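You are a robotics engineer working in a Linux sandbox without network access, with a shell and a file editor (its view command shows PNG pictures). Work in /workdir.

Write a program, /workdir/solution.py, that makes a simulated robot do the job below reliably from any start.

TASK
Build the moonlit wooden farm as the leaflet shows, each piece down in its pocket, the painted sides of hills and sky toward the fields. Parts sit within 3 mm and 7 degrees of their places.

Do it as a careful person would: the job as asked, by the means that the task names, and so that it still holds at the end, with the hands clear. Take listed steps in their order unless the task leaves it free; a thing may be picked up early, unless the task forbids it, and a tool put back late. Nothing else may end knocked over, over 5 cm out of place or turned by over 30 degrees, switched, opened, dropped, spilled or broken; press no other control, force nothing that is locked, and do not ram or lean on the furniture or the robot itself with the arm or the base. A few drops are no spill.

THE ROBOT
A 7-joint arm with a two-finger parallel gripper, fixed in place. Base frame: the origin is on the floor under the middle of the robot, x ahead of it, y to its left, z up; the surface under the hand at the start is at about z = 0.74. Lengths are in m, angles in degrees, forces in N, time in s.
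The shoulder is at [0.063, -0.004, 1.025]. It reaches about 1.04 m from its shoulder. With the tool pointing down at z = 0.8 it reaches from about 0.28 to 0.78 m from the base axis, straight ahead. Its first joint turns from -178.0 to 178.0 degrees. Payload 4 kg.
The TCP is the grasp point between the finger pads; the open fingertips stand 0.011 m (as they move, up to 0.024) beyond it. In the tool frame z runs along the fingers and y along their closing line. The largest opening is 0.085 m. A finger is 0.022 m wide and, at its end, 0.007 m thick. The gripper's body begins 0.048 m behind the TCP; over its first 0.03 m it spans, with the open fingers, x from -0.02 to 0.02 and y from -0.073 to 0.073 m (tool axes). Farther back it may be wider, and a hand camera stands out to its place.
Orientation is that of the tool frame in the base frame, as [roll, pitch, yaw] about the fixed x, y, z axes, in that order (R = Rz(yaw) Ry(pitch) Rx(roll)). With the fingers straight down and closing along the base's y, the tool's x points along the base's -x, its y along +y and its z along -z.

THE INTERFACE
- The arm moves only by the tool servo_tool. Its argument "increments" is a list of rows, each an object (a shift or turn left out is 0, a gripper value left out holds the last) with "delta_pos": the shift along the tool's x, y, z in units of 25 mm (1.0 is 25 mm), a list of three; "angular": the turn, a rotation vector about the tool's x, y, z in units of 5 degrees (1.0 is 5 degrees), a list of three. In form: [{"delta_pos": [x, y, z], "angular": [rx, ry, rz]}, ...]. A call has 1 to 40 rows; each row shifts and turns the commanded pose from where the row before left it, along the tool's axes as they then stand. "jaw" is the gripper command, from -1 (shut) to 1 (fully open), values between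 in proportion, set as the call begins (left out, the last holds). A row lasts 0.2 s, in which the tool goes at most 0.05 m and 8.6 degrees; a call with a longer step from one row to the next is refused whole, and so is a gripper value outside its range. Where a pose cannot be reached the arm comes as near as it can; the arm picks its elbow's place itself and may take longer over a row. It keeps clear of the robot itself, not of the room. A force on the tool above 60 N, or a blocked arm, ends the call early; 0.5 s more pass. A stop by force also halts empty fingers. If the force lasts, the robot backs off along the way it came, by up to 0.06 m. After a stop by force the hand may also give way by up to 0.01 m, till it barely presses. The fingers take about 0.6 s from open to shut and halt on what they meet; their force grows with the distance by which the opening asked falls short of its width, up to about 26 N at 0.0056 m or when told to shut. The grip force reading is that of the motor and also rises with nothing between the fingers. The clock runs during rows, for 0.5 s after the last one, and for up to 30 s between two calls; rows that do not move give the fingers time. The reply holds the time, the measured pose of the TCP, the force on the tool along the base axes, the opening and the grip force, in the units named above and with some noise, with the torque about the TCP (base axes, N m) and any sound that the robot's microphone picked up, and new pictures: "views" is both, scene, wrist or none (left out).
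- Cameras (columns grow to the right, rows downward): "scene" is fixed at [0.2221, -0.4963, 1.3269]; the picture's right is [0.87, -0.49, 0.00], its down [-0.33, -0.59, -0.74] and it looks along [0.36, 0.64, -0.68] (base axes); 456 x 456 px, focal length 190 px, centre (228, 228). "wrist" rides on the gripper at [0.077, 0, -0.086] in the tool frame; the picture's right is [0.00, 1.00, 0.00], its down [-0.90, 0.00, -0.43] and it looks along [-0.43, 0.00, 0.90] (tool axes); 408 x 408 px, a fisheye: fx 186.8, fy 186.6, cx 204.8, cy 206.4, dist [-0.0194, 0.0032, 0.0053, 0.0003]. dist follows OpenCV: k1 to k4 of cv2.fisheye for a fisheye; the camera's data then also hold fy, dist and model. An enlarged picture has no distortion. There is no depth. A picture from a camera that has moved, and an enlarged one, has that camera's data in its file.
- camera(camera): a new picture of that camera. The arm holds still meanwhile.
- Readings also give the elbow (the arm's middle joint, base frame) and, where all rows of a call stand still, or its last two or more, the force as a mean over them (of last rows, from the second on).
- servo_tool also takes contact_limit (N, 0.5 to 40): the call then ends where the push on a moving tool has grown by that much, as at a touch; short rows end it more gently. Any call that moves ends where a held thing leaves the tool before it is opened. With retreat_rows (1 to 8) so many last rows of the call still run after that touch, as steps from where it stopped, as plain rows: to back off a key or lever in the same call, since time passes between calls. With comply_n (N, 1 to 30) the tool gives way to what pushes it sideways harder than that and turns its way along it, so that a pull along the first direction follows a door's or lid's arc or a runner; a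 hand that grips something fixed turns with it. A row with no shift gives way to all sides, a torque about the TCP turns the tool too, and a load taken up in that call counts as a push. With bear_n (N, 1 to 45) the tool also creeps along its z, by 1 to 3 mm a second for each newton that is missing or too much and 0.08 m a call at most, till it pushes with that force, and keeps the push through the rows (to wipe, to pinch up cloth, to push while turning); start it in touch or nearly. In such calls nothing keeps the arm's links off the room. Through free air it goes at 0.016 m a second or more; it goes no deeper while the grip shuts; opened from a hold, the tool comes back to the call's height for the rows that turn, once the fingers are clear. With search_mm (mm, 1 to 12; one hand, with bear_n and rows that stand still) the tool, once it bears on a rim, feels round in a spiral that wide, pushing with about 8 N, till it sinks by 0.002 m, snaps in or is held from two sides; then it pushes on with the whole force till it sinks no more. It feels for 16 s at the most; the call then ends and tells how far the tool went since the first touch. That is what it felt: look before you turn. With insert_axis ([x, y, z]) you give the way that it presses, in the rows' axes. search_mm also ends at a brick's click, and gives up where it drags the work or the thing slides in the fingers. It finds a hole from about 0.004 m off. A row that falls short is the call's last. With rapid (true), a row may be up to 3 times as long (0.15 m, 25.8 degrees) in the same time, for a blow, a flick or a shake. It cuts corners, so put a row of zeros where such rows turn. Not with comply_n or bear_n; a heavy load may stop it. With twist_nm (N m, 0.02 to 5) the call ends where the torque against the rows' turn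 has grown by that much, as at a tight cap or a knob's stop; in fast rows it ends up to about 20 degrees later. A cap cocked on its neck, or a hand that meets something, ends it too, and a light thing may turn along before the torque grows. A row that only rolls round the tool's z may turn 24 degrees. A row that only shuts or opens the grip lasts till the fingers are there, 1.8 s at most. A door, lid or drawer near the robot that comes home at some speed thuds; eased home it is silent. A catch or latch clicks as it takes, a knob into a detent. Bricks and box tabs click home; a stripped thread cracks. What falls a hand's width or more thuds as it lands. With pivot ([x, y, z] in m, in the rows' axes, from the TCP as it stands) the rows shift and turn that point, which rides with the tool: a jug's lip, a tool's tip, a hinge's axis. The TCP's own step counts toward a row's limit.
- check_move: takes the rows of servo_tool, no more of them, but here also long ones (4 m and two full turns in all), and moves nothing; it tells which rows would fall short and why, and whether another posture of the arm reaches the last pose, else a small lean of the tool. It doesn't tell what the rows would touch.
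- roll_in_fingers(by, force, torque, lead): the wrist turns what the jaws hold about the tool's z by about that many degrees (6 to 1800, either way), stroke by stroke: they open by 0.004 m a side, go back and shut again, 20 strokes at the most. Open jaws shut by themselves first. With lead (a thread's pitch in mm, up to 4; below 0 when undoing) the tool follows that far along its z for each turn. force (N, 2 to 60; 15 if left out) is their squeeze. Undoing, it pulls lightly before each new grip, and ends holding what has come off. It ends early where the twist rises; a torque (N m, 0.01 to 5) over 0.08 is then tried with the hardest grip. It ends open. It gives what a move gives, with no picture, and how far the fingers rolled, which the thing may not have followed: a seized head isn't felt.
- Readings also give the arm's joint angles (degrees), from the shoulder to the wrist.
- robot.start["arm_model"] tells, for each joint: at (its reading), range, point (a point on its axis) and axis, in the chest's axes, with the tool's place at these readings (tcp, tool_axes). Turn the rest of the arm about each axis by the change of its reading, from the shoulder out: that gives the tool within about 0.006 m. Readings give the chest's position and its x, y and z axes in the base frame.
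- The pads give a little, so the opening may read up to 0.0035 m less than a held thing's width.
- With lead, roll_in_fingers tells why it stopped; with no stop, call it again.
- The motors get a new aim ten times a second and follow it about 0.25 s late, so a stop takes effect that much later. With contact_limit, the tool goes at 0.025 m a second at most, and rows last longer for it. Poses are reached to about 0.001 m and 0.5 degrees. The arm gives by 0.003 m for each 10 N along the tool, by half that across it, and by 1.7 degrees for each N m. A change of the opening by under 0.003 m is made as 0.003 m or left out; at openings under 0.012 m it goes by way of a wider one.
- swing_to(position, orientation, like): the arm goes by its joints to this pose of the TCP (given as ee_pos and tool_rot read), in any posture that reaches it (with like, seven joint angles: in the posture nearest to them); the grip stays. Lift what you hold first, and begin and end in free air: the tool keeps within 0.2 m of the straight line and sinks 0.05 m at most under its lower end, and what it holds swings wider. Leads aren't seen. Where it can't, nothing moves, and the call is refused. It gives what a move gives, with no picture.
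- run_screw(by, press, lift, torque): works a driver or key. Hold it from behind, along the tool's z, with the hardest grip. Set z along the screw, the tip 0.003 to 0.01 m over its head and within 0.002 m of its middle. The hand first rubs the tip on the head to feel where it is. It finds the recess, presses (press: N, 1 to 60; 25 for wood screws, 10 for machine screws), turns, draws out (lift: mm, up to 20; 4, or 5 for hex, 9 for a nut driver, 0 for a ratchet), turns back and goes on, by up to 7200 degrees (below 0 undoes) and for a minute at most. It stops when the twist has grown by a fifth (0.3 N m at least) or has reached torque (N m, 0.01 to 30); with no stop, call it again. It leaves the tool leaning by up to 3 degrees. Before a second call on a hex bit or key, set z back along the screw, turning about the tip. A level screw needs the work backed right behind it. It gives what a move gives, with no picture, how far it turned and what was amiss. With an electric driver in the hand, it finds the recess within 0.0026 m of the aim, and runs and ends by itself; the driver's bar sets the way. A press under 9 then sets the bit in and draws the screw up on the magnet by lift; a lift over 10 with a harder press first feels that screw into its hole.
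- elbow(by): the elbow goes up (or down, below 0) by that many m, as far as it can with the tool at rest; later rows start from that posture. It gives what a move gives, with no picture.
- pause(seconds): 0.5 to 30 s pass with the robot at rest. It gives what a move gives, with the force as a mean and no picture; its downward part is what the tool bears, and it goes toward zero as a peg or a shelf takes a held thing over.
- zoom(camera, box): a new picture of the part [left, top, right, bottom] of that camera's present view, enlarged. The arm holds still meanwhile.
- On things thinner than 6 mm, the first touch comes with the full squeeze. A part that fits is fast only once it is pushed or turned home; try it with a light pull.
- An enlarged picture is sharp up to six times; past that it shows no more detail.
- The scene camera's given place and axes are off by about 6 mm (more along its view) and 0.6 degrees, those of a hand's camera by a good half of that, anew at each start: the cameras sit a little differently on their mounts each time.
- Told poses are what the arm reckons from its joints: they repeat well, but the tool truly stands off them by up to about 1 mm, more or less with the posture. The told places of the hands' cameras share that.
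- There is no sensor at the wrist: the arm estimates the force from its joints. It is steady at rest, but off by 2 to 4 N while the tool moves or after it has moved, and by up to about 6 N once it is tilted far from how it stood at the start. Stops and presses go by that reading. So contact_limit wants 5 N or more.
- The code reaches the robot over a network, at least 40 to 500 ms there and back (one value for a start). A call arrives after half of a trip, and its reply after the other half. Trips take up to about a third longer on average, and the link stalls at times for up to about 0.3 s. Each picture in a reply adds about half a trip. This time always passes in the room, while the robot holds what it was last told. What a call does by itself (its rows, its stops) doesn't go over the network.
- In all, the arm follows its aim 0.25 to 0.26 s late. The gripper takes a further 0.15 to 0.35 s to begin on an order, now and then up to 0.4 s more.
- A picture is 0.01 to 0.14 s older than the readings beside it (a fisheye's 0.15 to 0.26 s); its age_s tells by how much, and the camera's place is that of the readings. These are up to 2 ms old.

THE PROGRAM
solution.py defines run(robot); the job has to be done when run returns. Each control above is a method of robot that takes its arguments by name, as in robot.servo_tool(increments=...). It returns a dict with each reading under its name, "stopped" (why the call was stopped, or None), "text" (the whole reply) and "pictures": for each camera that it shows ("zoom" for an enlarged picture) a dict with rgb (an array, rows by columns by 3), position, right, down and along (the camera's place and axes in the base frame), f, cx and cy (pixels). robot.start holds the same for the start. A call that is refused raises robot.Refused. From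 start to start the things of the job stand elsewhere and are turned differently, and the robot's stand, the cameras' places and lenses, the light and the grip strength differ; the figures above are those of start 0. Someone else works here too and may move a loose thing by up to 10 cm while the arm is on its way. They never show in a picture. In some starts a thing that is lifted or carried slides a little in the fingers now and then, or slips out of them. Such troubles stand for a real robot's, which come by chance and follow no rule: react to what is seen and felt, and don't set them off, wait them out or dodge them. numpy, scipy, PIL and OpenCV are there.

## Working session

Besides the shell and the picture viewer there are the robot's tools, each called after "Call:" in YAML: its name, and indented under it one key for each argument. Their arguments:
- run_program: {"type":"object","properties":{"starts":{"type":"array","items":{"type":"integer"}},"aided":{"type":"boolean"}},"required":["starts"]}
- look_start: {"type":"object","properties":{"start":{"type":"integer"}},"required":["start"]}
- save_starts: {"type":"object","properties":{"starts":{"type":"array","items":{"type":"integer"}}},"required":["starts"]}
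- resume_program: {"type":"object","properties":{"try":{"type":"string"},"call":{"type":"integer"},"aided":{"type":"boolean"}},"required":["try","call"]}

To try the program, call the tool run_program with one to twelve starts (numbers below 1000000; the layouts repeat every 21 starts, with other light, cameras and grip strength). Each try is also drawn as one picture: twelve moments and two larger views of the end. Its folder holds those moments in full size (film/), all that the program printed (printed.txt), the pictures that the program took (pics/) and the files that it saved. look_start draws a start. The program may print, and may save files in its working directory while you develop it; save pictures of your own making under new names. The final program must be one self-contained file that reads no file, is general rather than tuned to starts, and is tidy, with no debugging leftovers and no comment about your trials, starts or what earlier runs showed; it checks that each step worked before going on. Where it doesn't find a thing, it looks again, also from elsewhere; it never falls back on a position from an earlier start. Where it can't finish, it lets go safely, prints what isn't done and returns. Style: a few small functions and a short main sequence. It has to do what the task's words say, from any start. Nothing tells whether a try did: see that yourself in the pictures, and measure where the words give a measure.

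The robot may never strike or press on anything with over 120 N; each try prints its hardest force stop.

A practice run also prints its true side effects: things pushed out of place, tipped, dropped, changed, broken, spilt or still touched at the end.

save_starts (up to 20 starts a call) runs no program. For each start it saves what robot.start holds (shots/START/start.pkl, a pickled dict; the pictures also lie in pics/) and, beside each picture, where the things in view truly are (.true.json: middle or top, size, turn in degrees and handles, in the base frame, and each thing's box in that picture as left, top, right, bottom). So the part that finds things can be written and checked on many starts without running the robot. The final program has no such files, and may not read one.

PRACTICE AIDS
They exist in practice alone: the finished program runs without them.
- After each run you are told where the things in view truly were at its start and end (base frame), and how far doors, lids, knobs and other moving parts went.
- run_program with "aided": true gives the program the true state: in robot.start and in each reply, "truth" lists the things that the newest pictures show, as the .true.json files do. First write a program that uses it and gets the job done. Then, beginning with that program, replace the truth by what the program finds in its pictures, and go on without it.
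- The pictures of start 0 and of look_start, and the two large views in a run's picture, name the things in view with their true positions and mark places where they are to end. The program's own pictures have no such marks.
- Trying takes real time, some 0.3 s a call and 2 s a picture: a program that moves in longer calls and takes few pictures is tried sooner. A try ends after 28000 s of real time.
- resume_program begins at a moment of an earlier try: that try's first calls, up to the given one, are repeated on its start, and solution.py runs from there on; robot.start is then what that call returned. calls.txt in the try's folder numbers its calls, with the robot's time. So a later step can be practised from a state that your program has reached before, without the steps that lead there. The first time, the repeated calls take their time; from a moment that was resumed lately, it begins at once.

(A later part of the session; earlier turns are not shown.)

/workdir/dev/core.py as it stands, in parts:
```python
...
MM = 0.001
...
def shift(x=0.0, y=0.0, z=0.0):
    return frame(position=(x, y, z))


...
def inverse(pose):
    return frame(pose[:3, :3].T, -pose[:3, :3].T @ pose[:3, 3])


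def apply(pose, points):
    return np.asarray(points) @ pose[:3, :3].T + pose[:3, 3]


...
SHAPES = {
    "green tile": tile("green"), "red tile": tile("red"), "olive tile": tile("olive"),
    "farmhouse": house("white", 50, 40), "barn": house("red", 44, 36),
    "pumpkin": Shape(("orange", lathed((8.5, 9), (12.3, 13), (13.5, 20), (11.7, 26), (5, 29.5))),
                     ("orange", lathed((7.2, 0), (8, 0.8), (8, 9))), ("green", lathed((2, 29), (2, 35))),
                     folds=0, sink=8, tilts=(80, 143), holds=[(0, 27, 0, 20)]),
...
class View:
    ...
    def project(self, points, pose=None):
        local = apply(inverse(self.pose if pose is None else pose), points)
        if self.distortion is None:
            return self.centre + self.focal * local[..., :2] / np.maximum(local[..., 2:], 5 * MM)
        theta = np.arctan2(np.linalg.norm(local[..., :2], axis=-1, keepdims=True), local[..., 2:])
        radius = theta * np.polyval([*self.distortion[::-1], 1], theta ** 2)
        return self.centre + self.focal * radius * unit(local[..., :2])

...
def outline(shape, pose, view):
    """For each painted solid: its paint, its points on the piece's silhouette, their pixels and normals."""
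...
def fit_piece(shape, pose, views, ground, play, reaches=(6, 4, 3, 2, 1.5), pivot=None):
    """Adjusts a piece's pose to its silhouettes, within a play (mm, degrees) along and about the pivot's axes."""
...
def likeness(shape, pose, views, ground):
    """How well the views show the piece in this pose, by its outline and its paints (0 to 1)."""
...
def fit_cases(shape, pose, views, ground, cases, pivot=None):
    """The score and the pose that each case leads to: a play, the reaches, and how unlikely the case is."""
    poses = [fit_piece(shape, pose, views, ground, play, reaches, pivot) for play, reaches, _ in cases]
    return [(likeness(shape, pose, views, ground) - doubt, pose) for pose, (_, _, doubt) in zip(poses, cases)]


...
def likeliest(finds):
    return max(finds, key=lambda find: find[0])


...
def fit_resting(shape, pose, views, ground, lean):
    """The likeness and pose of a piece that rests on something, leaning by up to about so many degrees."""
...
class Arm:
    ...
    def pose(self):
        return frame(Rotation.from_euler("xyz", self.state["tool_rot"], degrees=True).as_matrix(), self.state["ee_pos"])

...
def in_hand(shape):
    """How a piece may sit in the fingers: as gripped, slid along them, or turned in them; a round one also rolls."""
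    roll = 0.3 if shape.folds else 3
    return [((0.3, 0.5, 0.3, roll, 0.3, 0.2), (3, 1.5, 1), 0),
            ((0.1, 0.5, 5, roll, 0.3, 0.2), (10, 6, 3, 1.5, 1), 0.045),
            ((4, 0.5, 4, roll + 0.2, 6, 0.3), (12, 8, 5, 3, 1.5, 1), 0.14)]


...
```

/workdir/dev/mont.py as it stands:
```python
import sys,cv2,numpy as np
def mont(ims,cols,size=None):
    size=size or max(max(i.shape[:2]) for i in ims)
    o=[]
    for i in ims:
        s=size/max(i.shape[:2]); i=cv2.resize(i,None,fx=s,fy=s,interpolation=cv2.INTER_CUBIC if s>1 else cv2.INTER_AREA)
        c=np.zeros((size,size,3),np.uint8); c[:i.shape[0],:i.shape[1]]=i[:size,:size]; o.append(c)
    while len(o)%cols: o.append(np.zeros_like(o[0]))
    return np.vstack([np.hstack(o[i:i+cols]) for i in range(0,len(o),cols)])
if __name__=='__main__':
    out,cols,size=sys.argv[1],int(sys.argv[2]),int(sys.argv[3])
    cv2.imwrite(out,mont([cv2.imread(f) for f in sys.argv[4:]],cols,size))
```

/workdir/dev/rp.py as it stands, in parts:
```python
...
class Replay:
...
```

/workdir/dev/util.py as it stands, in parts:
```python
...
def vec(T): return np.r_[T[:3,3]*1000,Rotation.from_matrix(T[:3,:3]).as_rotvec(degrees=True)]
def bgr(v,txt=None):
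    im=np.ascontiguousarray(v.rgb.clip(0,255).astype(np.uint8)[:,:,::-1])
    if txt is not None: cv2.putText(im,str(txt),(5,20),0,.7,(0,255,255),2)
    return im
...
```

```bash
cd /workdir; sed -n 1,16p solution.py; sed -n 1190,1685p solution.py
```

```text
"""Builds the moonlit wooden farm in the order of its leaflet, guided by the hand camera."""
import functools
import itertools
from collections import Counter, namedtuple

import cv2
import numpy as np
from scipy.ndimage import maximum_filter1d
from scipy.optimize import least_squares
from scipy.spatial import ConvexHull
from scipy.spatial.transform import Rotation

MM = 0.001
X, Y, Z = np.eye(3)



# Where a piece is tried, in turn, around the place at which its pocket is seen.
PECKS = np.vstack([np.zeros((2, 3)), ring(0.9, 0, 4), ring(1.7, 0, 5)]) * MM

# The sidesteps, in the board's frame, by which a route may keep within the arm's reach.
DETOURS = 0.07 * np.array([-Y, Y, X, -2 * Y, 2 * Y, 2 * X, -3 * Y, 3 * Y])

# How a piece may sit in its pocket: home, or not.
IN_POCKET = [((0.4, 0.4, 0.4, 0.3, 0.3, 1), (3, 1.5, 1), 0), ((2, 2, 3, 8, 8, 3), (14, 8, 5, 3, 1.5, 1), 0)]

# The play and the reaches for a panel that has been dragged lengthwise through the fingers.
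DRAGGED = (8, 0.5, 8, 0.3, 1, 0.2), (12, 8, 5, 3, 1.5)


def in_hand(shape):
    """How a piece may sit in the fingers: as gripped, slid along them, or turned in them; a round one also rolls."""
    roll = 0.3 if shape.folds else 3
    return [((0.3, 0.5, 0.3, roll, 0.3, 0.2), (3, 1.5, 1), 0),
            ((0.1, 0.5, 5, roll, 0.3, 0.2), (10, 6, 3, 1.5, 1), 0.045),
            ((4, 0.5, 4, roll + 0.2, 6, 0.3), (12, 8, 5, 3, 1.5, 1), 0.14)]


class Builder:
    def __init__(self, robot):
        self.arm = Arm(robot)
        self.eye = Eye(self.arm)
        self.scene = explore(self.arm, self.eye)
        self.held = self.grasp = self.origin = None
        self.standpoints = itertools.cycle(STANDPOINTS[1:] + STANDPOINTS[:1])

    # moving about

    def headroom(self, relief, tool, gap):
        """How far the hand, the span of its fingers and what it holds are above the things around, at this pose."""
        points = [hand_points(round(gap, 3)), np.linspace(-gap / 2 * Y, gap / 2 * Y, 15) + fingertips(0) * Z]
        if self.held:
            points.append(apply(inverse(self.grasp), self.held.shape.cloud))
        return relief.room(apply(tool, np.vstack(points)), 4)

    def above(self, tool, gap=None):
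        """The lowest pose straight above, at which the hand is clear of everything."""
        room = self.headroom(self.scene.relief(self.held), tool, gap or self.arm.gap)
        return shift(z=max(0, 0.015 - room)) @ tool

    def route(self, relief, start, end, gap):
        """The corners of an arch between two poses that is no higher than what is in the way demands."""
        first, last = (frame(pose[:3, :3], (*pose[:2, 3], 0)) for pose in (start, end))
        way = [first] + self.arm.way(first, last, 10 * MM, ease=1)
        clearance = 0.012 if not self.held else 0.02 if self.held.shape.small else 0.03
        heights = maximum_filter1d([clearance - self.headroom(relief, pose, gap) for pose in way], 5)
        heights[[0, -1]] = np.maximum(heights[[0, -1]], (start[2, 3], end[2, 3]))
        return [shift(z=heights[index]) @ way[index] for index in arch(heights)]

    def find_route(self, target, gap):
        """The direct route to the target or, if that leaves the arm's reach, one by a place beside either end."""
        arm, relief = self.arm, self.scene.relief(self.held)

        def in_reach(route):
            corners = [pose for pose in route if min(apart(pose, arm.aim)[0], apart(pose, target)[0]) > 5 * MM]
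            stretches = [arm.stretch(pose) for leg in zip(route, route[1:]) for pose in arm.way(*leg, 0.03, ease=1)]
            return min(stretches) > min(LEAST_STRETCH, arm.stretch(arm.aim)) - 5 * MM and arm.reaches(*corners)

        direct = self.route(relief, arm.aim, target, gap)
        if in_reach(direct):
            return direct
        for aside, pose in itertools.product(DETOURS @ self.scene.board[:3, :3].T, (arm.aim, target)):
            detour = self.route(relief, arm.aim, shift(*aside) @ pose, gap)
            detour += self.route(relief, detour[-1], target, gap)
            if in_reach(detour):
                return detour
        return direct

    def go(self, target, gap=None, rest=3):
        """Goes to the target over whatever is in the way; tells whether the arm got there."""
        arm = self.arm
        for _ in range(2):
            first, *corners = self.find_route(target, max(gap or 0, arm.gap))
            if first[2, 3] > arm.aim[2, 3] + 2 * MM:
                arm.travel(first, pace=25 * MM)
            if corners[-1][2, 3] > target[2, 3]:
                corners.append(target)
            arm.travel(*corners, rest=rest, gap=gap)
            if np.linalg.norm((arm.aim - target)[:2, 3]) < 15 * MM and arm.aim[2, 3] < target[2, 3] + 15 * MM:
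                return True
        return False

    def turn_hand(self, twist):
        """Makes a large twist of the empty hand in the free air over the fields."""
        arm = self.arm
        if arm.needs_swing(twist):
            self.go(arm.pose_at(np.r_[apply(self.scene.board, (-0.05, 0, 0.21)), 0, 0, 0, arm.twist(arm.aim)]), rest=0)
            arm.twist_to(twist)

    # looking

    def look_around(self):
        """Surveys the table again, from elsewhere, for the pieces that aren't where they were, loose or seated."""
        scene = self.scene
        self.turn_hand(0)
        self.go(self.eye.vantage(apply(scene.board, (-0.1, 0, 0)), 0.4 * Z), 0.085, rest=0)
        views = survey(self.arm, self.eye, scene.board @ next(self.standpoints))
        scene.search_lost(views)
        for place in filter(scene.uppermost, reversed(STEPS)):
            piece = scene.seated[place]
            if (place in TOP_HEAVY or scene.misses(views, piece)) and self.attempt(self.check_seat, piece, piece.pose):
                scene.undo(place)
        scene.search_moved(views)

    def close_ups(self, piece):
        ends = (-0.09, 0.09) if piece.shape.long else [0]
        radius = min(piece.shape.radius + 0.025, 0.085)
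        return [self.eye.zoom(apply(piece.pose, piece.shape.middle + end * Y), radius) for end in ends]

    def viewpoints(self, piece, twist):
        """Poses within reach from which nothing hides the piece."""
        arm, others, peak = self.arm, self.scene.relief(piece), np.r_[piece.middle[:2], piece.top]
        outward = apply(turn(Z, arm.bearing(peak)), -Y)
        for aside in ((0, 0.08), (0, -0.08), (-0.08, 0), (0.06, 0), (0, 0)):
            for lean, height in ((0, 0.16), (20, 0.16), (-15, 0.16), (35, 0.16), (-15, 0.23)):
                tool = arm.pose_at(np.r_[peak + height * Z, lean * outward, twist])
                tool = self.above(shift(*(tool[:2, :2] @ aside)) @ tool @ shift(*-self.eye.place[:3, 3]), 0.07)
                sight = np.linspace(peak, (tool @ self.eye.place)[:3, 3], 60)
                if others.room(sight, 2) > 0 and arm.reaches(tool):
                    yield tool
                    break
        yield self.eye.vantage(peak, 0.35 * Z, twist)

    def look_at(self, piece, twist, sides):
        """Close-ups of a piece from so many sides."""
        self.turn_hand(twist)
        views = []
        for tool in itertools.islice(self.viewpoints(piece, twist), sides):
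            self.go(tool, 0.07)
            views += self.close_ups(piece)
        return views

    def inspect(self, piece, twist):
        """Finds a piece anew in close-ups, and returns them."""
        before, views = piece.pose, self.look_at(piece, twist, 3 if piece.shape.small else 2)
        score, piece.pose = fit_resting(piece.shape, piece.pose, views, self.scene.ground, 0.01)
        if piece.shape.small or score < 0.6:
            self.scene.search(views, piece, 0.85, before)
        if piece.pose is None:
            raise Failed(f"the {piece.name} is not where it was")
        if piece is self.scene.sky:
            self.scene.face_sky(views)
        return views

    def check_grasp(self):
        """Measures how the piece sits in the fingers; tells whether that could be made out."""
        piece, tool, ground = self.held, self.arm.pose, self.scene.ground
        piece.pose, pivot = tool @ inverse(self.grasp), tool @ shift(z=0.018)
        for _ in range(3):
            views = self.close_ups(piece)
            finds = fit_cases(piece.shape, piece.pose, views, ground, in_hand(piece.shape), pivot)
            not_risen = [find for find in finds if find[1][2, 3] < piece.pose[2, 3] + 1.5 * MM]
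            score, piece.pose = likeliest(finds[:1] + not_risen)
            along = slide(piece.shape, piece.pose, views) if piece.shape.folds == 1 else 0
            if abs(along) < 6 * MM:
                break
            piece.pose = fit_piece(piece.shape, piece.pose @ shift(y=along), views, ground, *DRAGGED, pivot)
        self.grasp = inverse(piece.pose) @ tool
        return score > 0.2

    def fit_pockets(self, plank, empty, point, radius=0.07):
        """The pose of the board or the rack by the rims of the empty pockets around a point, or None."""
        view = self.eye.zoom(point, radius)
        view.hidden += view.silhouette([solid for piece in self.scene.pieces for solid in piece.solids()], margin=2)
        pose, _, share = fit_board([view], plank, self.eye.mount, (4, 2, 1, 1), SLIDING, FIXED, empty)
        return pose if share > (0.4 if apart(plank, pose)[0] < 1.5 * MM else 0.6) else None

    def check_board(self, point):
        """Measures where the board is, and looks for it from higher up if it has been moved."""
        scene, empty = self.scene, self.scene.empty_pockets()
        board = self.fit_pockets(scene.board, empty, point)
        if board is None:
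            back = self.arm.aim
            self.go(self.eye.vantage(scene.board[:3, 3], 0.36 * Z, self.arm.twist(back)))
            self.held.pose = self.arm.pose @ inverse(self.grasp)
            for guess in (scene.board, match_board(self.eye.zoom(scene.board[:3, 3], 0.25), empty)):
                board = self.fit_pockets(guess, empty, guess[:3, 3], 0.15) if board is None else board
        if board is None and len(empty) > 2:
            raise Failed("the board is not in sight")
        scene.move_board(scene.board if board is None else board)

    def check_place(self, place, twin):
        """Holds the piece beside its place and measures both; returns the pose in which it will sit."""
        scene, arm, shape = self.scene, self.arm, self.held.shape
        seat = scene.seat(place)
        home = seat @ twin @ self.grasp
        ahead = unit(home[:3, 0] * (1, 1, 0))
        if shape.folds == 1:
            asides = np.outer((0.025, -0.025, 0.017, -0.015), seat[:3, 0]) + 0.012 * Z
        else:
            asides = np.outer((-0.045, -0.02, 0), ahead)
        tools = [self.above(shift(*aside + (shape.sink + 0.012) * Z) @ home) for aside in asides]
        self.go(min(tools, key=lambda tool: (not arm.reaches(tool), tool[2, 3] > home[2, 3] + 0.11)))
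        if not self.check_grasp():
            raise Failed(f"the {self.held.name} has shifted in the fingers")
        point = seat[:3, 3] + min(shape.size[1] / 2, 0.08) * ahead
        if place == "rack":
            rack = self.fit_pockets(scene.rack, ["sky"], point)
            scene.rack = scene.rack if rack is None else rack
        else:
            self.check_board(point)
        if place in STACKED:
            base = scene.seated[STACKED[place][0]]
            views = self.close_ups(base)
            views[0].hidden += views[0].silhouette(self.held.solids())
            play = (0.5, 0.5, 0.05, 0.3, 0.3, 1)
            base.pose = fit_piece(base.shape, base.pose, views, scene.ground, play, (3, 2, 1, 1))
        return scene.seat(place) @ twin

    def check_seat(self, piece, seat, views=()):
        """Looks from several sides whether a piece sits home, and a panel with both of its ends."""
        piece.pose = seat
        for sides in (1 if views else 2, 3):
            views = [*views, *self.look_at(piece, self.arm.twist(self.arm.aim), sides)]
            finds = fit_cases(piece.shape, seat, views, self.scene.relief(piece), IN_POCKET, seat)
            score, pose = likeliest(finds)
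            off = (apply(inverse(seat) @ pose, piece.shape.middle) - piece.shape.middle) / MM
            end_up = piece.shape.folds == 1 and abs(finds[1][1][2, 1]) * piece.shape.size[1] > 5 * MM
            level = angle(pose[:3, 2], seat[:3, 2]) < 6 and not end_up
            if score > 0.3 and level and np.abs(off).max() < 4.3 and off[2] < 2.4:
                return
        if score < 0.5:
            self.scene.search(views[-4:], piece, 0.85, pose)
        if score >= 0.5 or piece.pose is None:
            piece.pose = pose
        raise Failed(f"the {piece.name} does not sit home")

    # handling

    def pick(self, piece, plan, views):
        """Takes a last look at the piece from just above it, and grips it."""
        arm, gap, ground = self.arm, plan.width + PICK_ROOM, self.scene.ground
        self.turn_hand(arm.twist(piece.pose @ plan.grasp))
        rise = piece.top - apply(piece.pose @ plan.grasp, hand_points(gap))[:, 2].min()
        if not self.go(self.above(shift(z=rise + 0.025) @ piece.pose @ plan.grasp, gap), gap):
            raise Failed(f"the {piece.name} is out of reach")
        last = self.close_ups(piece)
        piece.pose = fit_piece(piece.shape, piece.pose, views + last, ground, (5, 5, 0.3, 0.01, 0.01, 3), (3, 1.5, 1))
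        score = likeness(piece.shape, piece.pose, last, ground)
        if score < 0.25:
            raise Failed(f"the {piece.name} has moved")
        tool = piece.pose @ plan.grasp
        upward = unit(Z - tool[2, 1] * tool[:3, 1]) * (rise + 0.006)
        arm.travel(shift(*upward) @ tool, pace=10 * MM)
        if apart(arm.pose, arm.aim)[0] > 1.2 * MM:
            arm.travel(shift(*(arm.aim - arm.pose)[:3, 3]) @ arm.aim)
        for _ in range(2):
            arm.press((tool - arm.pose)[2, 3] * upward / upward[2], 10)
            if (arm.pose - tool)[2, 3] < 1.5 * MM:
                break
        if (arm.pose - tool)[2, 3] > 3 * MM or apart(arm.pose, tool)[0] > 5 * MM:
            raise Failed(f"the fingers met something beside the {piece.name}")
        arm.grip(0)
        if abs(arm.gap - plan.width) > 4 * MM:
            arm.grip(max(gap, arm.gap + RELEASE_ROOM))
            raise Failed(f"the fingers missed the {piece.name}")
        off = inverse(tool) @ arm.pose
        self.held, self.origin = piece, piece.pose
        self.grasp = plan.grasp @ shift(off[0, 3], 0, off[2, 3]) @ turn(Y, np.degrees(off[0, 2]))
        arm.travel(shift(z=0.02) @ arm.aim, pace=6 * MM)

    def lead_with_corner(self, seat, depth):
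        """Sets a corner of a long panel into the slot, slides it to the slot's end and levels the panel about it."""
        arm, outward = self.arm, np.sign(self.grasp[1, 0]) * Y
        corner, axis = outward * self.held.shape.size[1] / 2, np.cross(Z, outward)
        tilted = seat @ shift(*(depth + 0.003) * Z - 0.004 * outward) @ about(corner, turn(axis, 2.5))
        arm.settle(tilted @ self.grasp, apply(inverse(self.grasp), corner))
        arm.press(-(depth + 0.001) * Z, 10)
        arm.press(0.0065 * seat[:3, :3] @ outward, 7)
        level = arm.aim @ inverse(self.grasp) @ about(corner, turn(axis, -2.5))
        arm.move(level @ self.grasp, pace=1.5 * MM, contact_limit=10)

    def lower(self, seat, depth, tries):
        """Lowers the held piece over this depth into a pose; tells whether it got far enough down to be let go."""
        arm, home = self.arm, seat @ self.grasp
        if not self.go(self.above(shift(z=depth + 0.008) @ home), rest=0):
            raise Failed(f"the place of the {self.held.name} is out of reach")
        if self.held.shape.long and depth > 4 * MM:
            self.lead_with_corner(seat, depth)
        else:
            arm.settle(shift(z=depth + 0.003) @ home, inverse(self.grasp)[:3, 3])
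        arm.press((home[2, 3] - 0.003 - arm.aim[2, 3]) * Z, 10)
        enough = max(2.7 * MM, depth - 3 * MM if tries else 0)
        if arm.gap < 4 * MM:
            raise Failed(f"the {self.held.name} has slipped out")
        return arm.pose[2, 3] - home[2, 3] < enough

    def release(self):
        """Lets the piece settle between the fingers, opens them as wide as there is room for, and draws them up."""
        arm, piece, relief = self.arm, self.held, self.scene.relief(self.held)
        piece.pose, self.held = arm.pose @ inverse(self.grasp), None
        narrow, *wider = np.clip(arm.gap + np.array([RELEASE_ROOM, 0.011, 0.024]), 0.013, 0.085).round(4)
        if not piece.shape.small:
            arm.move(rest=9, gap=narrow)
        arm.grip(max([narrow] + [gap for gap in wider if relief.room(apply(arm.pose, hand_points(gap)), 4) > -MM]))
        arm.travel(shift(z=max(0.02, piece.top + 0.054 - arm.pose[2, 3])) @ arm.aim, pace=10 * MM, rest=3)

    def insert(self, place, twin):
        """Puts the held piece into its place; where it lands on the rim, it is lifted and tried anew."""
        piece = self.held
        most = len(PECKS) if not piece.shape.small else 6 if self.origin[2, 2] > 0.99 else 4
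        for tries, peck in enumerate(PECKS[:most]):
            seat = self.check_place(place, twin)
            if self.lower(shift(*peck) @ seat, RACK_DEPTH if place == "rack" else piece.shape.sink, tries):
                self.release()
                return self.check_seat(piece, seat, self.close_ups(piece))
        raise Failed(f"the {piece.name} does not go in")

    def put_down(self, target):
        depth = max(0, self.scene.ground.at(target[:3, 3]) - apply(target, self.held.shape.points)[:, 2].min())
        for tries, peck in enumerate(PECKS[:1 if depth < 4 * MM else None]):
            self.go(self.above(target @ self.grasp))
            self.check_grasp()
            if self.lower(shift(*peck) @ target, depth, tries):
                break
        self.release()

    def push(self, start, way):
        """Lowers the shut fingers beside a piece and pushes it along."""
        arm = self.arm
        self.turn_hand(arm.twist(start))
        if self.go(self.above(shift(z=0.025) @ start), 0.0):
            arm.press((start - arm.aim)[:3, 3], 10)
            arm.press(way, 22)
            arm.travel(shift(z=0.04) @ arm.aim, pace=10 * MM)

    # choosing what to do

    def free_spots(self, piece):
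        """Level places on the mat with the most room around them."""
        level = self.scene.mat[:, 2].max()
        room = self.scene.relief(piece).clearings(level - MM, level + MM)
        for _ in range(2):
            cell = np.array(np.unravel_index(room.argmax(), room.shape))
            cv2.circle(room, cell[::-1].tolist(), 50, 0, -1)
            yield shift(*(cell - Relief.CELLS // 2) * Relief.CELL, level)

    def plan_aside(self, piece, place):
        """A move to a free spot: upright if possible, else lying so that it can be stood up next."""
        shape, relief, spots = piece.shape, self.scene.relief(piece), list(self.free_spots(piece))

        def targets(rest):
            rest = rest @ shift(*-shape.middle)
            rest = shift(z=-apply(rest, shape.points)[:, 2].min()) @ rest
            return [spot @ turn(Z, yaw) @ rest for spot in spots for yaw in range(0, 360, 30)]

        def move(pose, targets):
            twins = shape.twins if shape.folds else shape.twins[:1]
            return plan_move(self.arm, relief, shape, pose, [target @ twin for target in targets for twin in twins], 55)

        def stand_up(pose):
            if not shape.small:
                return move(pose, [self.scene.seat(place)])
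            plans = (move(pose, targets(turn(Y, tilt))) for tilt in shape.self_righting)
            return next((plan for plan in plans if plan and plan.cost < 260), None)

        def lay_down(rest):
            pairs = [(move(piece.pose, [target]), stand_up(target)) for target in targets(rest)]
            return min(filter(all, pairs), key=lambda pair: pair[0].cost + 2 * pair[1].cost, default=[None])[0]

        detours = filter(None, map(lay_down, shape.rests[1:]))
        return stand_up(piece.pose) or next(detours, None) or move(piece.pose, targets(shape.rests[0]))

    def plan_into(self, piece, place):
        targets = [self.scene.seat(place) @ twin for twin in piece.shape.twins]
        lean = 20 if piece.shape.small else 55
        return plan_move(self.arm, self.scene.relief(piece), piece.shape, piece.pose, targets, lean)

    def plan_push(self, piece):
        """The tool's pose behind a piece that is too hemmed in to be gripped, and its way toward more room; or None."""
        relief, cloud = self.scene.relief(piece), apply(piece.pose, piece.shape.cloud)
        room = np.sqrt(relief.clearings(0, cloud[:, 2].min() + 4 * MM))
        directions = sorted(ring(1, 0, 16), key=lambda ahead: -room[tuple(relief.cells(cloud + 0.018 * ahead).T)].sum())
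        for ahead, side in itertools.product(directions[:8], (90, 270, 0, 180)):
            behind = piece.middle + (((cloud - piece.middle) @ ahead).min() - 0.016) * ahead
            tool = shift(*behind) @ turn(Z, np.degrees(np.arctan2(ahead[1], ahead[0])) + side) @ DOWN
            swept = np.vstack([apply(tool, hand_points(0)) + length * ahead for length in (0, 0.018, 0.036)])
            tool = shift(z=1.5 * MM - relief.room(swept, 1)) @ tool
            if tool[2, 3] - fingertips(0) < piece.top - 3 * MM and self.arm.reaches(tool, shift(z=0.05) @ tool):
                return tool, 0.036 * ahead
        return None

    def behind_sky(self, piece):
        x, y, _ = apply(inverse(self.scene.seat("rack")), piece.middle)
        return piece.shape.small and -0.05 < x < 0.13 and abs(y) < 0.2

    def sky_aside(self):
        """Whether the sky has to go back into its rack, because it is on the board or leans on something."""
        scene, sky = self.scene, self.scene.sky
        if sky not in scene.loose() or sky.pose is None:
            return False
        return scene.on_board(sky) or sky.tilt > 4 and sky.top > TABLE_Z + 0.06

    def has_room(self, piece, place):
        scene, seat = self.scene, self.scene.seat(place)
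        relief = scene.relief(piece, *{scene.sky} & {*scene.loose()})
        return plan_move(self.arm, relief, piece.shape, shift(z=0.05) @ seat, [seat], 20) is not None

    def bring(self, piece, place, twist=0.0):
        """Moves a piece into a place, or else does something that makes this possible; tells whether it is there."""
        views = self.inspect(piece, twist)
        plan = self.plan_into(piece, place)
        if plan:
            self.pick(piece, plan, views)
            self.insert(place, inverse(self.scene.seat(place)) @ plan.target)
            return True
        if not self.has_room(piece, place):
            raise Failed(f"something is in the way of the {piece.name}")
        plan = self.plan_aside(piece, place)
        if plan:
            self.pick(piece, plan, views)
            self.put_down(plan.target)
        elif self.behind_sky(piece) and not self.scene.on_board(self.scene.sky):
            self.bring(self.scene.sky, "olive hill")
        elif piece.shape.small and (push := self.plan_push(piece)):
            self.push(*push)
        else:
            raise Failed(f"the {piece.name} can't be reached")
        return False

    def advance(self, place):
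        """One try at filling a place."""
        scene, pieces = self.scene, [piece for piece in self.scene.loose() if piece.name == kind(place)]
        if any(piece.pose is None for piece in pieces + [scene.sky]):
            self.look_around()
        plans = {piece: self.plan_into(piece, place) for piece in pieces if piece.pose is not None}
        if not plans:
            raise Failed(f"the {kind(place)} is not in sight")
        costs = {piece: plan.cost if plan else 1000 + piece.tilt for piece, plan in plans.items()}
        piece = min(plans, key=lambda piece: (not scene.on_board(piece), costs[piece]))
        if piece is not scene.sky and self.sky_aside() and not self.behind_sky(piece):
            self.bring(scene.sky, "rack")
        elif self.bring(piece, place, self.arm.twist(piece.pose @ plans[piece].grasp) if plans[piece] else 0):
            scene.seated[place] = piece

    def attempt(self, step, *arguments):
        """Takes a step; reports and returns what went wrong in it, or None."""
        try:
            step(*arguments)
        except (Failed, self.arm.robot.Refused) as trouble:
            print("Trouble:", trouble)
            return str(trouble)
        return None

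    def recover(self):
        """Gets the hand empty after a step that failed: sets a small piece down on the mat, any other where it was."""
        piece, arm = self.held, self.arm
        if piece and arm.gap > 4 * MM:
            targets, attitude = [self.origin], (arm.pose @ inverse(self.grasp))[:3, :3]
            if piece.shape.small and attitude[2, 2] > 0.99:
                targets += [frame(attitude, spot[:3, 3]) for spot in self.free_spots(piece)]
            self.attempt(self.put_down, max(targets[::-1], key=lambda target: arm.reaches(target @ self.grasp)))
        if self.held:
            arm.grip(arm.gap + 0.015)
            piece.pose, self.held = None, None

    def fill(self, place):
        """Tries to fill a place until it is filled, or the same thing keeps going wrong."""
        troubles = Counter()
        for _ in range(12):
            if place in self.scene.seated or place in STACKED and STACKED[place][0] not in self.scene.seated:
                return
            if trouble := self.attempt(self.advance, place):
                self.recover()
                troubles[trouble] += 1
                if troubles[trouble] > 3:
                    return

    def build(self, places):
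        """Fills these places in turn, and again those that a look around shows not to be filled."""
        for _ in range(3):
            for place in places:
                self.fill(place)
            if not self.attempt(self.look_around) and all(place in self.scene.seated for place in places):
                return

    def withdraw(self):
        self.go(self.eye.vantage(apply(self.scene.board, (-0.1, 0, 0)), 0.35 * Z, self.arm.twist(self.arm.aim)), rest=2)


def run(robot):
    seated = {}
    try:
        builder = Builder(robot)
        seated = builder.scene.seated
        builder.build(FARMYARD)
        builder.build(STEPS)
        builder.withdraw()
    except (Failed, robot.Refused) as trouble:
        print("Stopped:", trouble)
    missing = [place for place in STEPS if place not in seated]
    print("Not done: " + ", ".join(missing) if missing else "The farm is built.")
```

```bash
cd /workdir; ls runs/034_start187/pics | grep png | awk -F_ '$1>=560 && $1<=860' | sort -n | tr '\n' ' '; echo; cat dev/util.py | head -40; sed -n 195,258p solution.py; sed -n 500,566p solution.py; ls -t dev | head -8; cat dev/t70.py 2>/dev/null
```

```text
563_zoom.png 565_zoom.png 567_zoom.png 574_zoom.png 575_zoom.png 585_zoom.png 586_zoom.png 593_zoom.png 594_zoom.png 603_zoom.png 604_zoom.png 613_zoom.png 614_zoom.png 627_zoom.png 628_zoom.png 638_zoom.png 639_zoom.png 650_zoom.png 651_zoom.png 663_zoom.png 664_zoom.png 680_zoom.png 681_zoom.png 696_zoom.png 697_zoom.png 706_zoom.png 715_zoom.png 724_zoom.png 731_zoom.png 746_zoom.png 759_zoom.png 774_zoom.png 782_zoom.png 794_zoom.png 803_zoom.png 814_zoom.png 824_zoom.png 826_zoom.png 828_zoom.png 835_zoom.png 836_zoom.png 852_zoom.png 856_zoom.png 858_zoom.png 860_zoom.png 
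import sys,pickle,time,json,glob,types;sys.path.insert(0,'/workdir/dev')
from core import *
from mont import mont
np.set_printoptions(suppress=True,precision=2,linewidth=200)
def load(run):
    d=pickle.load(open(f'/workdir/runs/{run}/log.pkl','rb'));V=[]
    for i,l in enumerate(d['log']):
        v=View.__new__(View);v.__dict__.update(l);v.raw=cv2.imdecode(l['png'],1);v.hidden=np.zeros(v.raw.shape[:2],np.float32);v.rgb=(v.raw*l['gain']).astype(np.float32);v.index=i;V.append(v)
    return V,d
def vec(T): return np.r_[T[:3,3]*1000,Rotation.from_matrix(T[:3,:3]).as_rotvec(degrees=True)]
def bgr(v,txt=None):
    im=np.ascontiguousarray(v.rgb.clip(0,255).astype(np.uint8)[:,:,::-1])
    if txt is not None: cv2.putText(im,str(txt),(5,20),0,.7,(0,255,255),2)
    return im
def truth(s):
    T={}
    for c in('scene','wrist'):
        for x in json.load(open(f'/workdir/shots/{s%21}/pics/000_{c}.true.json'))['things']: T[x['name'],tuple(x['centre'])]=x
    return list(T.values())
def true_board(s):
    sky=[x for x in truth(s) if 'sky' in x['name']][0]
    return shift(*sky['centre'][:2],.769)@turn(Z,sky['yaw']+90)@shift(-.118,-.28)
def fake_arm(s=0): return Arm(types.SimpleNamespace(start=pickle.load(open(f'/workdir/shots/{s}/start.pkl','rb'))))
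NAMES={'night sky panel':'sky','olive hill panel':'olive hill','wide green hill':'wide hill','narrow green hill':'narrow hill','wooden moon':'moon','wooden tree':'tree','green field tile':'green tile','red field tile':'red tile','olive field tile':'olive tile','wooden barn':'barn','barn roof':'barn roof','wooden farmhouse':'farmhouse','farmhouse roof':'farmhouse roof','wooden chimney':'chimney','wooden silo':'silo','silo dome':'dome','wooden pumpkin':'pumpkin'}
def load13(s):
    V,d=load(f'013_start{s}');B,M=pickle.load(open('/workdir/dev/cal13.pkl','rb'))[s]
    px=np.vstack([v.raw[::4,::4].reshape(-1,3) for v in V[10:18]]).astype(float);g=190/np.median(px[(px.min(1)>110)&(px.max(1)<1.3*px.min(1))],0)
    for v in V: v.pose=v.told@M;v.gain=g;v.balance(g)
    return V,B,M
S13=(0,1,2,4,7,8,10,13,14,15)

def load78():
    M=nudge([-2.3,-.8,-3.5,0,.05,-.12]);o={}
    for n in '78':
        for i,l in enumerate(pickle.load(open(f'/workdir/runs/00{n}_start0/log.pkl','rb'))):
            if l['tag'] not in('hand','multi'): v=o[f'{n}.{i}']=View(l['pic'],M,190/np.array([191.9,192.6,194.0]));v.tag=l['tag']
    return o
PC=dict(green=(120,160,0),leaf=(0,255,0),olive=(0,220,220),orange=(0,140,255),brown=(30,60,130),red=(0,0,255),navy=(255,0,0),grey=(200,0,200),white=(255,255,255),wood=(70,70,70))
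def labels(v):
    im=np.zeros(v.rgb.shape,np.uint8)
    return Shape((paint, gabled(length - 0.45, (15.75, 0), (16, 7.8), *profile)),
                 folds=2, sink=5, tilts=tilts, holds=[(0, 32, 0, 5), (90, length, 0, 10)])


def panel(paint, holds, *skyline):
    posts = [box((-4.5, 4.5), [y], (0, top)) for y, top in skyline]
    return Shape(*[(paint, np.vstack(pair)) for pair in zip(posts, posts[1:])],
                 folds=1, sink=8, tilts=(90, -90), holds=[(0, 9, *hold) for hold in holds])


SHAPES = {
    "green tile": tile("green"), "red tile": tile("red"), "olive tile": tile("olive"),
    "farmhouse": house("white", 50, 40), "barn": house("red", 44, 36),
    "pumpkin": Shape(("orange", lathed((8.5, 9), (12.3, 13), (13.5, 20), (11.7, 26), (5, 29.5))),
                     ("orange", lathed((7.2, 0), (8, 0.8), (8, 9))), ("green", lathed((2, 29), (2, 35))),
                     folds=0, sink=8, tilts=(80, 143), holds=[(0, 27, 0, 20)]),
    "silo": Shape(("white", lathed((10, 0), (11, 1), (11, 55), (10, 56))), ("wood", lathed((4, 56), (4, 62))),
                  folds=0, sink=8, tilts=[90], holds=[(0, 22, 0, 36)]),
    "dome": Shape(("grey", lathed((12.6, 0), (13, 0.4), (12.9, 10.2), (9, 17), (0.3, 22.4))),
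                  folds=0, sink=6, tilts=(120, 90, 150), holds=[(0, 26, 0, 7)]),
    "farmhouse roof": roof("grey", 56, [132], (0.7, 24.9)),
    "barn roof": roof("brown", 50, (122, 150), (10, 17.8), (0.5, 22.9)),
    "tree": Shape(("leaf", lathed((7, 17), (12.8, 22.8), (13, 32), (2.2, 65.7))), ("bark", lathed((5, 0), (5, 18))),
                  folds=0, sink=8, tilts=[108], holds=[(0, 26, 0, 27)]),
    "chimney": Shape(("red", bevelled(11.8, 11.8, 28, 0.75)),
                     folds=4, sink=15, tilts=[90], holds=[(0, 12, 0, 22), (90, 12, 0, 22)]),
    "wide hill": panel("green", [(10, 57)], (-57.4, 36.4), (-5, 64.3), (20, 72.4), (57.4, 74.2)),
    "narrow hill": panel("green", [(-8, 57)], (-45, 72), (-18, 68.8), (10, 59.8), (45, 37.6)),
    "olive hill": panel("olive", [(55, 86), (38, 85), (-95, 83)],
                        (-119.8, 95.8), (-55, 82.6), (-15, 82.6), (45, 93.4), (80, 92.2), (119.8, 79)),
    "moon": Shape(("white", lathed((19.7, -3.8), (19.7, 3.8))[:, ::-1] + 116.5 * MM * Z),
                  ("navy", block(7.8, 11.7, 0, 98)),
                  folds=2, sink=8, tilts=[90], holds=[(0, 8, 0, 116), (90, 40, 0, 116)]),
    "sky": panel("navy", [(0, 127), (-75, 123)],
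                 (-119.8, 129), (-80, 137.2), (-35, 141.4), (35, 141.4), (80, 137.2), (119.8, 129)),
}

# The leaflet's steps, and for the pieces that sit on another one, that one and the height on it.
FARMYARD = ["green tile", "red tile", "olive tile", "farmhouse", "barn", "pumpkin", "silo", "dome", "farmhouse roof",
            "barn roof", "left tree", "middle tree", "right tree", "chimney"]
STEPS = FARMYARD + ["wide hill", "narrow hill", "olive hill", "moon", "sky"]
STACKED = {"dome": ("silo", 56), "farmhouse roof": ("farmhouse", 40), "barn roof": ("barn", 36),
           "chimney": ("farmhouse roof", 10)}
TOP_HEAVY = ["olive hill", "moon", "sky"]

BOARD = block(210, 280, -20, 0)
RACK = box((-106, 110), (-130, 130), (-14, 0))
LEAFLET = gabled(424, (130, 0), (4, 277)) + 128 * MM * X


# ---------------------------------------------------------------- pictures

BOARD_GREEN = 124

# The ranges of log(red / green), log(blue / green) and brightness, with the table as grey of about 190.
PAINTS = {
    "green": ((-1.1, -0.2), (-0.85, -0.1), (0, 300)), "leaf": ((-0.8, -0.15), (-1.8, -0.6), (0, 300)),
    "olive": ((-0.16, 0.28), (-2.4, -0.65), (0, 300)), "orange": ((0.35, 1.1), (-2.2, -0.7), (20, 330)),
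    "red": ((0.72, 1.7), (-0.75, 0.05), (20, 330)), "brown": ((0.42, 0.85), (-0.75, -0.15), (0, 220)),
    "bark": ((0.55, 1.4), (-1.4, -0.45), (0, 220)), "wood": ((0.06, 0.34), (-0.62, -0.17), (30, 330)),
    "navy": ((-0.3, 0.12), (0.06, 0.7), (-20, 170)), "grey": ((-0.12, 0.12), (-0.2, 0.16), (0, 118)),
    "white": ((-0.14, 0.15), (-0.225, -0.025), (60, 330)),
}

        inside, spots = pixels - 2 * normals, apply(pose, points)
        covered = (sample(view.painted, inside) > 0.7) & (match.max(1) < 0.5)
        in_sight = ~covered & (spots[:, 2] > ground.at(spots) - 3 * MM)
        found.append((points[in_sight], normals[in_sight], offsets[in_sight]))
    return [np.concatenate(column) for column in zip(*found)]


def fit_piece(shape, pose, views, ground, play, reaches=(6, 4, 3, 2, 1.5), pivot=None):
    """Adjusts a piece's pose to its silhouettes, within a play (mm, degrees) along and about the pivot's axes."""
    pivot, step = shift(*apply(pose, shape.middle)) if pivot is None else pivot, np.zeros(7)
    stiffness = np.diag(1 / np.r_[play, 0.3] ** 2)

    def moved(step):
        return pivot @ nudge(step) @ inverse(pivot) @ pose

    for reach in reaches:
        equations = [np.zeros((0, 9))]
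        for view in views:
            points, normals, offsets = find_edges(shape, moved(step), view, ground, reach)
            size = view.pixel_size(pivot[:3, 3]) / MM
            pixels = view.project(np.array([apply(moved(step + 0.1 * change), points) for change in np.eye(7)]))
            slopes = np.c_[((pixels[:6] - pixels[6]) * normals).sum(-1).T * size / 0.1, np.ones(len(points))]
            noise = np.full(len(points), np.hypot(0.15, 0.4 * size))
            equations.append(np.c_[slopes, offsets * size + slopes[:, :6] @ step[:6], noise][~np.isnan(offsets)])
        slopes, wanted, noise = np.split(np.vstack(equations), (7, 8), axis=1)
        for _ in range(4):
            misfit = (slopes @ step[:, None] - wanted) / np.maximum(0.25 * reach, 2 * noise)
            weighted = slopes / (1 + misfit ** 2) / (4 * noise ** 2)
            step = np.linalg.solve(weighted.T @ slopes + stiffness, weighted.T @ wanted).ravel()
    return moved(step)


def likeness(shape, pose, views, ground):
    """How well the views show the piece in this pose, by its outline and its paints (0 to 1)."""
    edges, paints = [np.zeros(3)], [np.zeros(10)]
    for view in views:
        offsets = find_edges(shape, pose, view, ground, 2)[2]
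        edges.append(np.nan_to_num(np.exp(-(offsets / np.hypot(1.2, MM / view.pixel_size(pose[:3, 3]))) ** 2)))
        match = np.full(view.hidden.shape, np.nan, np.float32)
        solids = [(paint, ground.cut(apply(pose, corners))) for paint, corners in shape.solids]
        for paint, corners in sorted(solids, key=lambda solid: -np.linalg.norm(solid[1].mean(0) - view.pose[:3, 3])):
            np.copyto(match, view.paints[paint], where=view.silhouette([corners]) > view.hidden)
        paints.append(match[(match > 0.4) | (match >= 0) & (view.painted < 0.7)] > 0.4)
    return np.concatenate(edges).mean() * np.concatenate(paints).mean()


def fit_cases(shape, pose, views, ground, cases, pivot=None):
    """The score and the pose that each case leads to: a play, the reaches, and how unlikely the case is."""
    poses = [fit_piece(shape, pose, views, ground, play, reaches, pivot) for play, reaches, _ in cases]
    return [(likeness(shape, pose, views, ground) - doubt, pose) for pose, (_, _, doubt) in zip(poses, cases)]


def slide(shape, pose, views):
    """How far along its length a panel has to be shifted to cover the most of its paint."""
    def gain(along):
        solids = [apply(pose, corners + along * Y) for corners in shape.body]
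        return sum((view.paints[shape.paint] - 0.5)[view.silhouette(solids) > view.hidden].sum() for view in views)

    return max(sorted(np.arange(-60, 61, 4) * MM, key=abs), key=gain)


def likeliest(finds):
    return max(finds, key=lambda find: find[0])


def showing(views, shape, pose):
    return [view for view in views if view.shows(view.project(apply(pose, shape.points))).mean() > 0.25]
t73.py
t72.py
core.py
t71.py
e48.py
t70.py
t69.py
rp.py
"""seat checks of panels in the dev logs: how much higher one end is than the other by the free fit"""
from util import *
import re
S={}
for f in sorted(glob.glob('/workdir/runs/0[23]*/log.pkl')):
    r=f.split('/')[-2]
    if int(r[:3]) not in (21,22,26,27,28,30) or r=='028_start121': continue
    names=[k[1] for k in pickle.load(open(f,'rb'))['keep'] if k[0]=='seat']
    lines=[l for l in open(f.replace('log.pkl','out.txt')) if '   seat ' in l]
    for n,l in zip(names,lines):
        if SHAPES[n].folds==1:
            a,b=map(float,l.split('seat')[1].split()[:2]);off,rot=[np.array(x.split(),float) for x in re.findall(r'\[([^\]]*)\]',l)]
            d=abs(np.radians(rot[0]))*SHAPES[n].size[1]*1000;S.setdefault(n,[]).append(d)
            if d>2.5: print(r,n,'%.1f'%d,l.strip())
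for n,v in S.items(): print(n,len(v),np.histogram(v,np.arange(0,6.1,.5))[0])
```

```bash
cd /workdir; cat dev/t73.py; cat > dev/t74.py <<'E'
from rp import *
R=Replay('034_start187');sc=R.scene;shape=SHAPES['wide hill']
piece=[p for p in sc.pieces if p.name=='wide hill'][0]
print('survey',vec(inverse(sc.board)@piece.pose))
seat=sc.seat('wide hill');print('seat',vec(inverse(sc.board)@seat))
ims=[]
for pre,ks in (((563,565,567),(574,585,593,603,613,627,638,650,663,680,696)),((824,826,828),(835,))):
    V=[R.V(k,g) for k,g in zip(pre,(.07,.07,.03))]
    s,p=fit_resting(shape,piece.pose,V[:2],sc.ground,.01);p=fit_piece(shape,p,V,sc.ground,(5,5,.3,.01,.01,3),(3,1.5,1))
    print('rack',s,vec(inverse(sc.board)@p))
    t=V[2].tool;g=inverse(p)@t;print('hover',vec(g))
    g[:3,3]=(0,g[1,3],0)
    best=max(((likeness(shape,R.V(ks[0],.008).tool@inverse(shift(z=z)@g),[R.V(ks[0],.008)],sc.ground),z) for z in np.arange(.06,.095,.001)));print(best)
    g=shift(z=best[1])@g
    for k in ks:
        v=R.V(k,.008);tool=v.tool;pose=tool@inverse(g)
        finds=fit_cases(shape,pose,[v],sc.ground,in_hand(shape),tool@shift(z=.018))
        nr=[f for f in finds if f[1][2,3]<pose[2,3]+1.5*MM]
        s,q=likeliest(finds[:1]+nr)
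        print(k,[('%.2f'%f[0],vec(inverse(pose)@f[1])[[1,2,3]]) for f in finds],'tool in seat',vec(inverse(seat)@tool)[:3],'grasp',vec(inverse(q)@tool)[:3])
        g=inverse(q)@tool
        im=bgr(v,k)
        pts=outline(shape,q,v)[0]
        for x in v.project(apply(q,pts)): cv2.circle(im,tuple(np.round(x).astype(int).tolist()),1,(0,0,255),-1)
        ims.append(im[:330,140:270])
cv2.imwrite('/tmp/a.png',cv2.resize(np.hstack(ims),None,fx=1.1,fy=2,interpolation=cv2.INTER_CUBIC))
E
cd dev; OMP_NUM_THREADS=1 python3 t74.py
```

```text
"""true end positions of run 034 against the pockets (board pose by least squares)"""
from util import *
N=['sky','olive hill','wide hill','narrow hill','moon','T','T','T','green tile','red tile','olive tile','barn','barn','farmhouse','farmhouse','farmhouse']
D={170:"469 -332 442 -305 470 -246 373 -343 430 -343 387 -293 411 -268 292 -314 408 -166 366 -209 323 -251 466 -189 466 -189 346 -320 346 -320 346 -321",
171:"398 -403 372 -376 400 -317 303 -414 360 -414 316 -364 341 -339 222 -385 339 -237 295 -279 253 -321 396 -260 396 -260 275 -391 275 -390 276 -390",
173:"468 -332 442 -305 470 -246 372 -343 431 -344 292 -314 411 -268 386 -293 408 -167 366 -209 323 -251 466 -189 467 -189 346 -320 346 -320 346 -320",
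176:"469 -473 442 -447 470 -387 373 -484 430 -485 292 -455 386 -434 411 -409 408 -307 365 -350 324 -393 466 -329 466 -329 346 -461 346 -461 346 -461",
181:"469 -403 442 -376 470 -317 373 -413 431 -415 292 -385 411 -339 387 -364 408 -237 366 -279 324 -322 466 -260 466 -260 346 -390 346 -391 346 -391",
182:"504 -368 476 -341 505 -281 409 -379 466 -379 422 -328 327 -350 447 -304 443 -202 401 -244 359 -287 502 -225 502 -225 381 -355 381 -356 381 -355",
183:"504 -297 477 -270 505 -211 409 -308 466 -308 447 -233 327 -278 422 -258 444 -131 401 -173 359 -216 502 -154 502 -154 381 -285 381 -285 381 -286",
185:"468 -333 441 -306 469 -246 373 -343 430 -344 411 -268 386 -293 291 -315 408 -166 366 -209 323 -252 466 -189 466 -189 345 -320 346 -320 346 -321",
186:"504 -297 477 -270 506 -211 409 -308 466 -308 327 -279 447 -233 422 -258 444 -131 401 -173 359 -216 502 -153 501 -153 381 -284 382 -284 382 -284",
187:"434 -366 407 -340 435 -280 338 -378 395 -378 256 -349 375 -303 351 -327 372 -201 330 -243 288 -286 431 -223 430 -223 310 -354 310 -354 310 -354",
189:"566 46 528 47 506 108 507 -29 547 12 480 16 480 51 428 -65 406 121 406 61 406 1 463 147 463 147 470 -31 471 -32 471 -32",
190:"504 -438 477 -411 505 -352 409 -449 466 -449 447 -374 328 -420 422 -399 443 -273 401 -315 359 -357 502 -295 501 -295 381 -426 382 -426 382 -426"}
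for s,t in D.items():
    q=np.array(t.split(),float).view(complex);best=[]
    for trees in itertools.permutations(['left tree','middle tree','right tree']):
        p=np.array([complex(*POCKETS[n][:2]) for n in N[:5]+list(trees)+N[8:]]);p=p-p.mean();r=np.vdot(p,q-q.mean());best.append(np.abs(p*r/abs(r)-q+q.mean()).max())
    print(s,'worst offset %.1f mm'%min(best),end='; ')Traceback (most recent call last):
  File "/workdir/dev/t74.py", line 4, in <module>
    print('survey',vec(inverse(sc.board)@piece.pose))
                       ~~~~~~~~~~~~~~~~~^~~~~~~~~~~
ValueError: matmul: Input operand 1 does not have enough dimensions (has 0, gufunc core with signature (n?,k),(k,m?)->(n?,m?) requires 1)
```

View /tmp/a.png

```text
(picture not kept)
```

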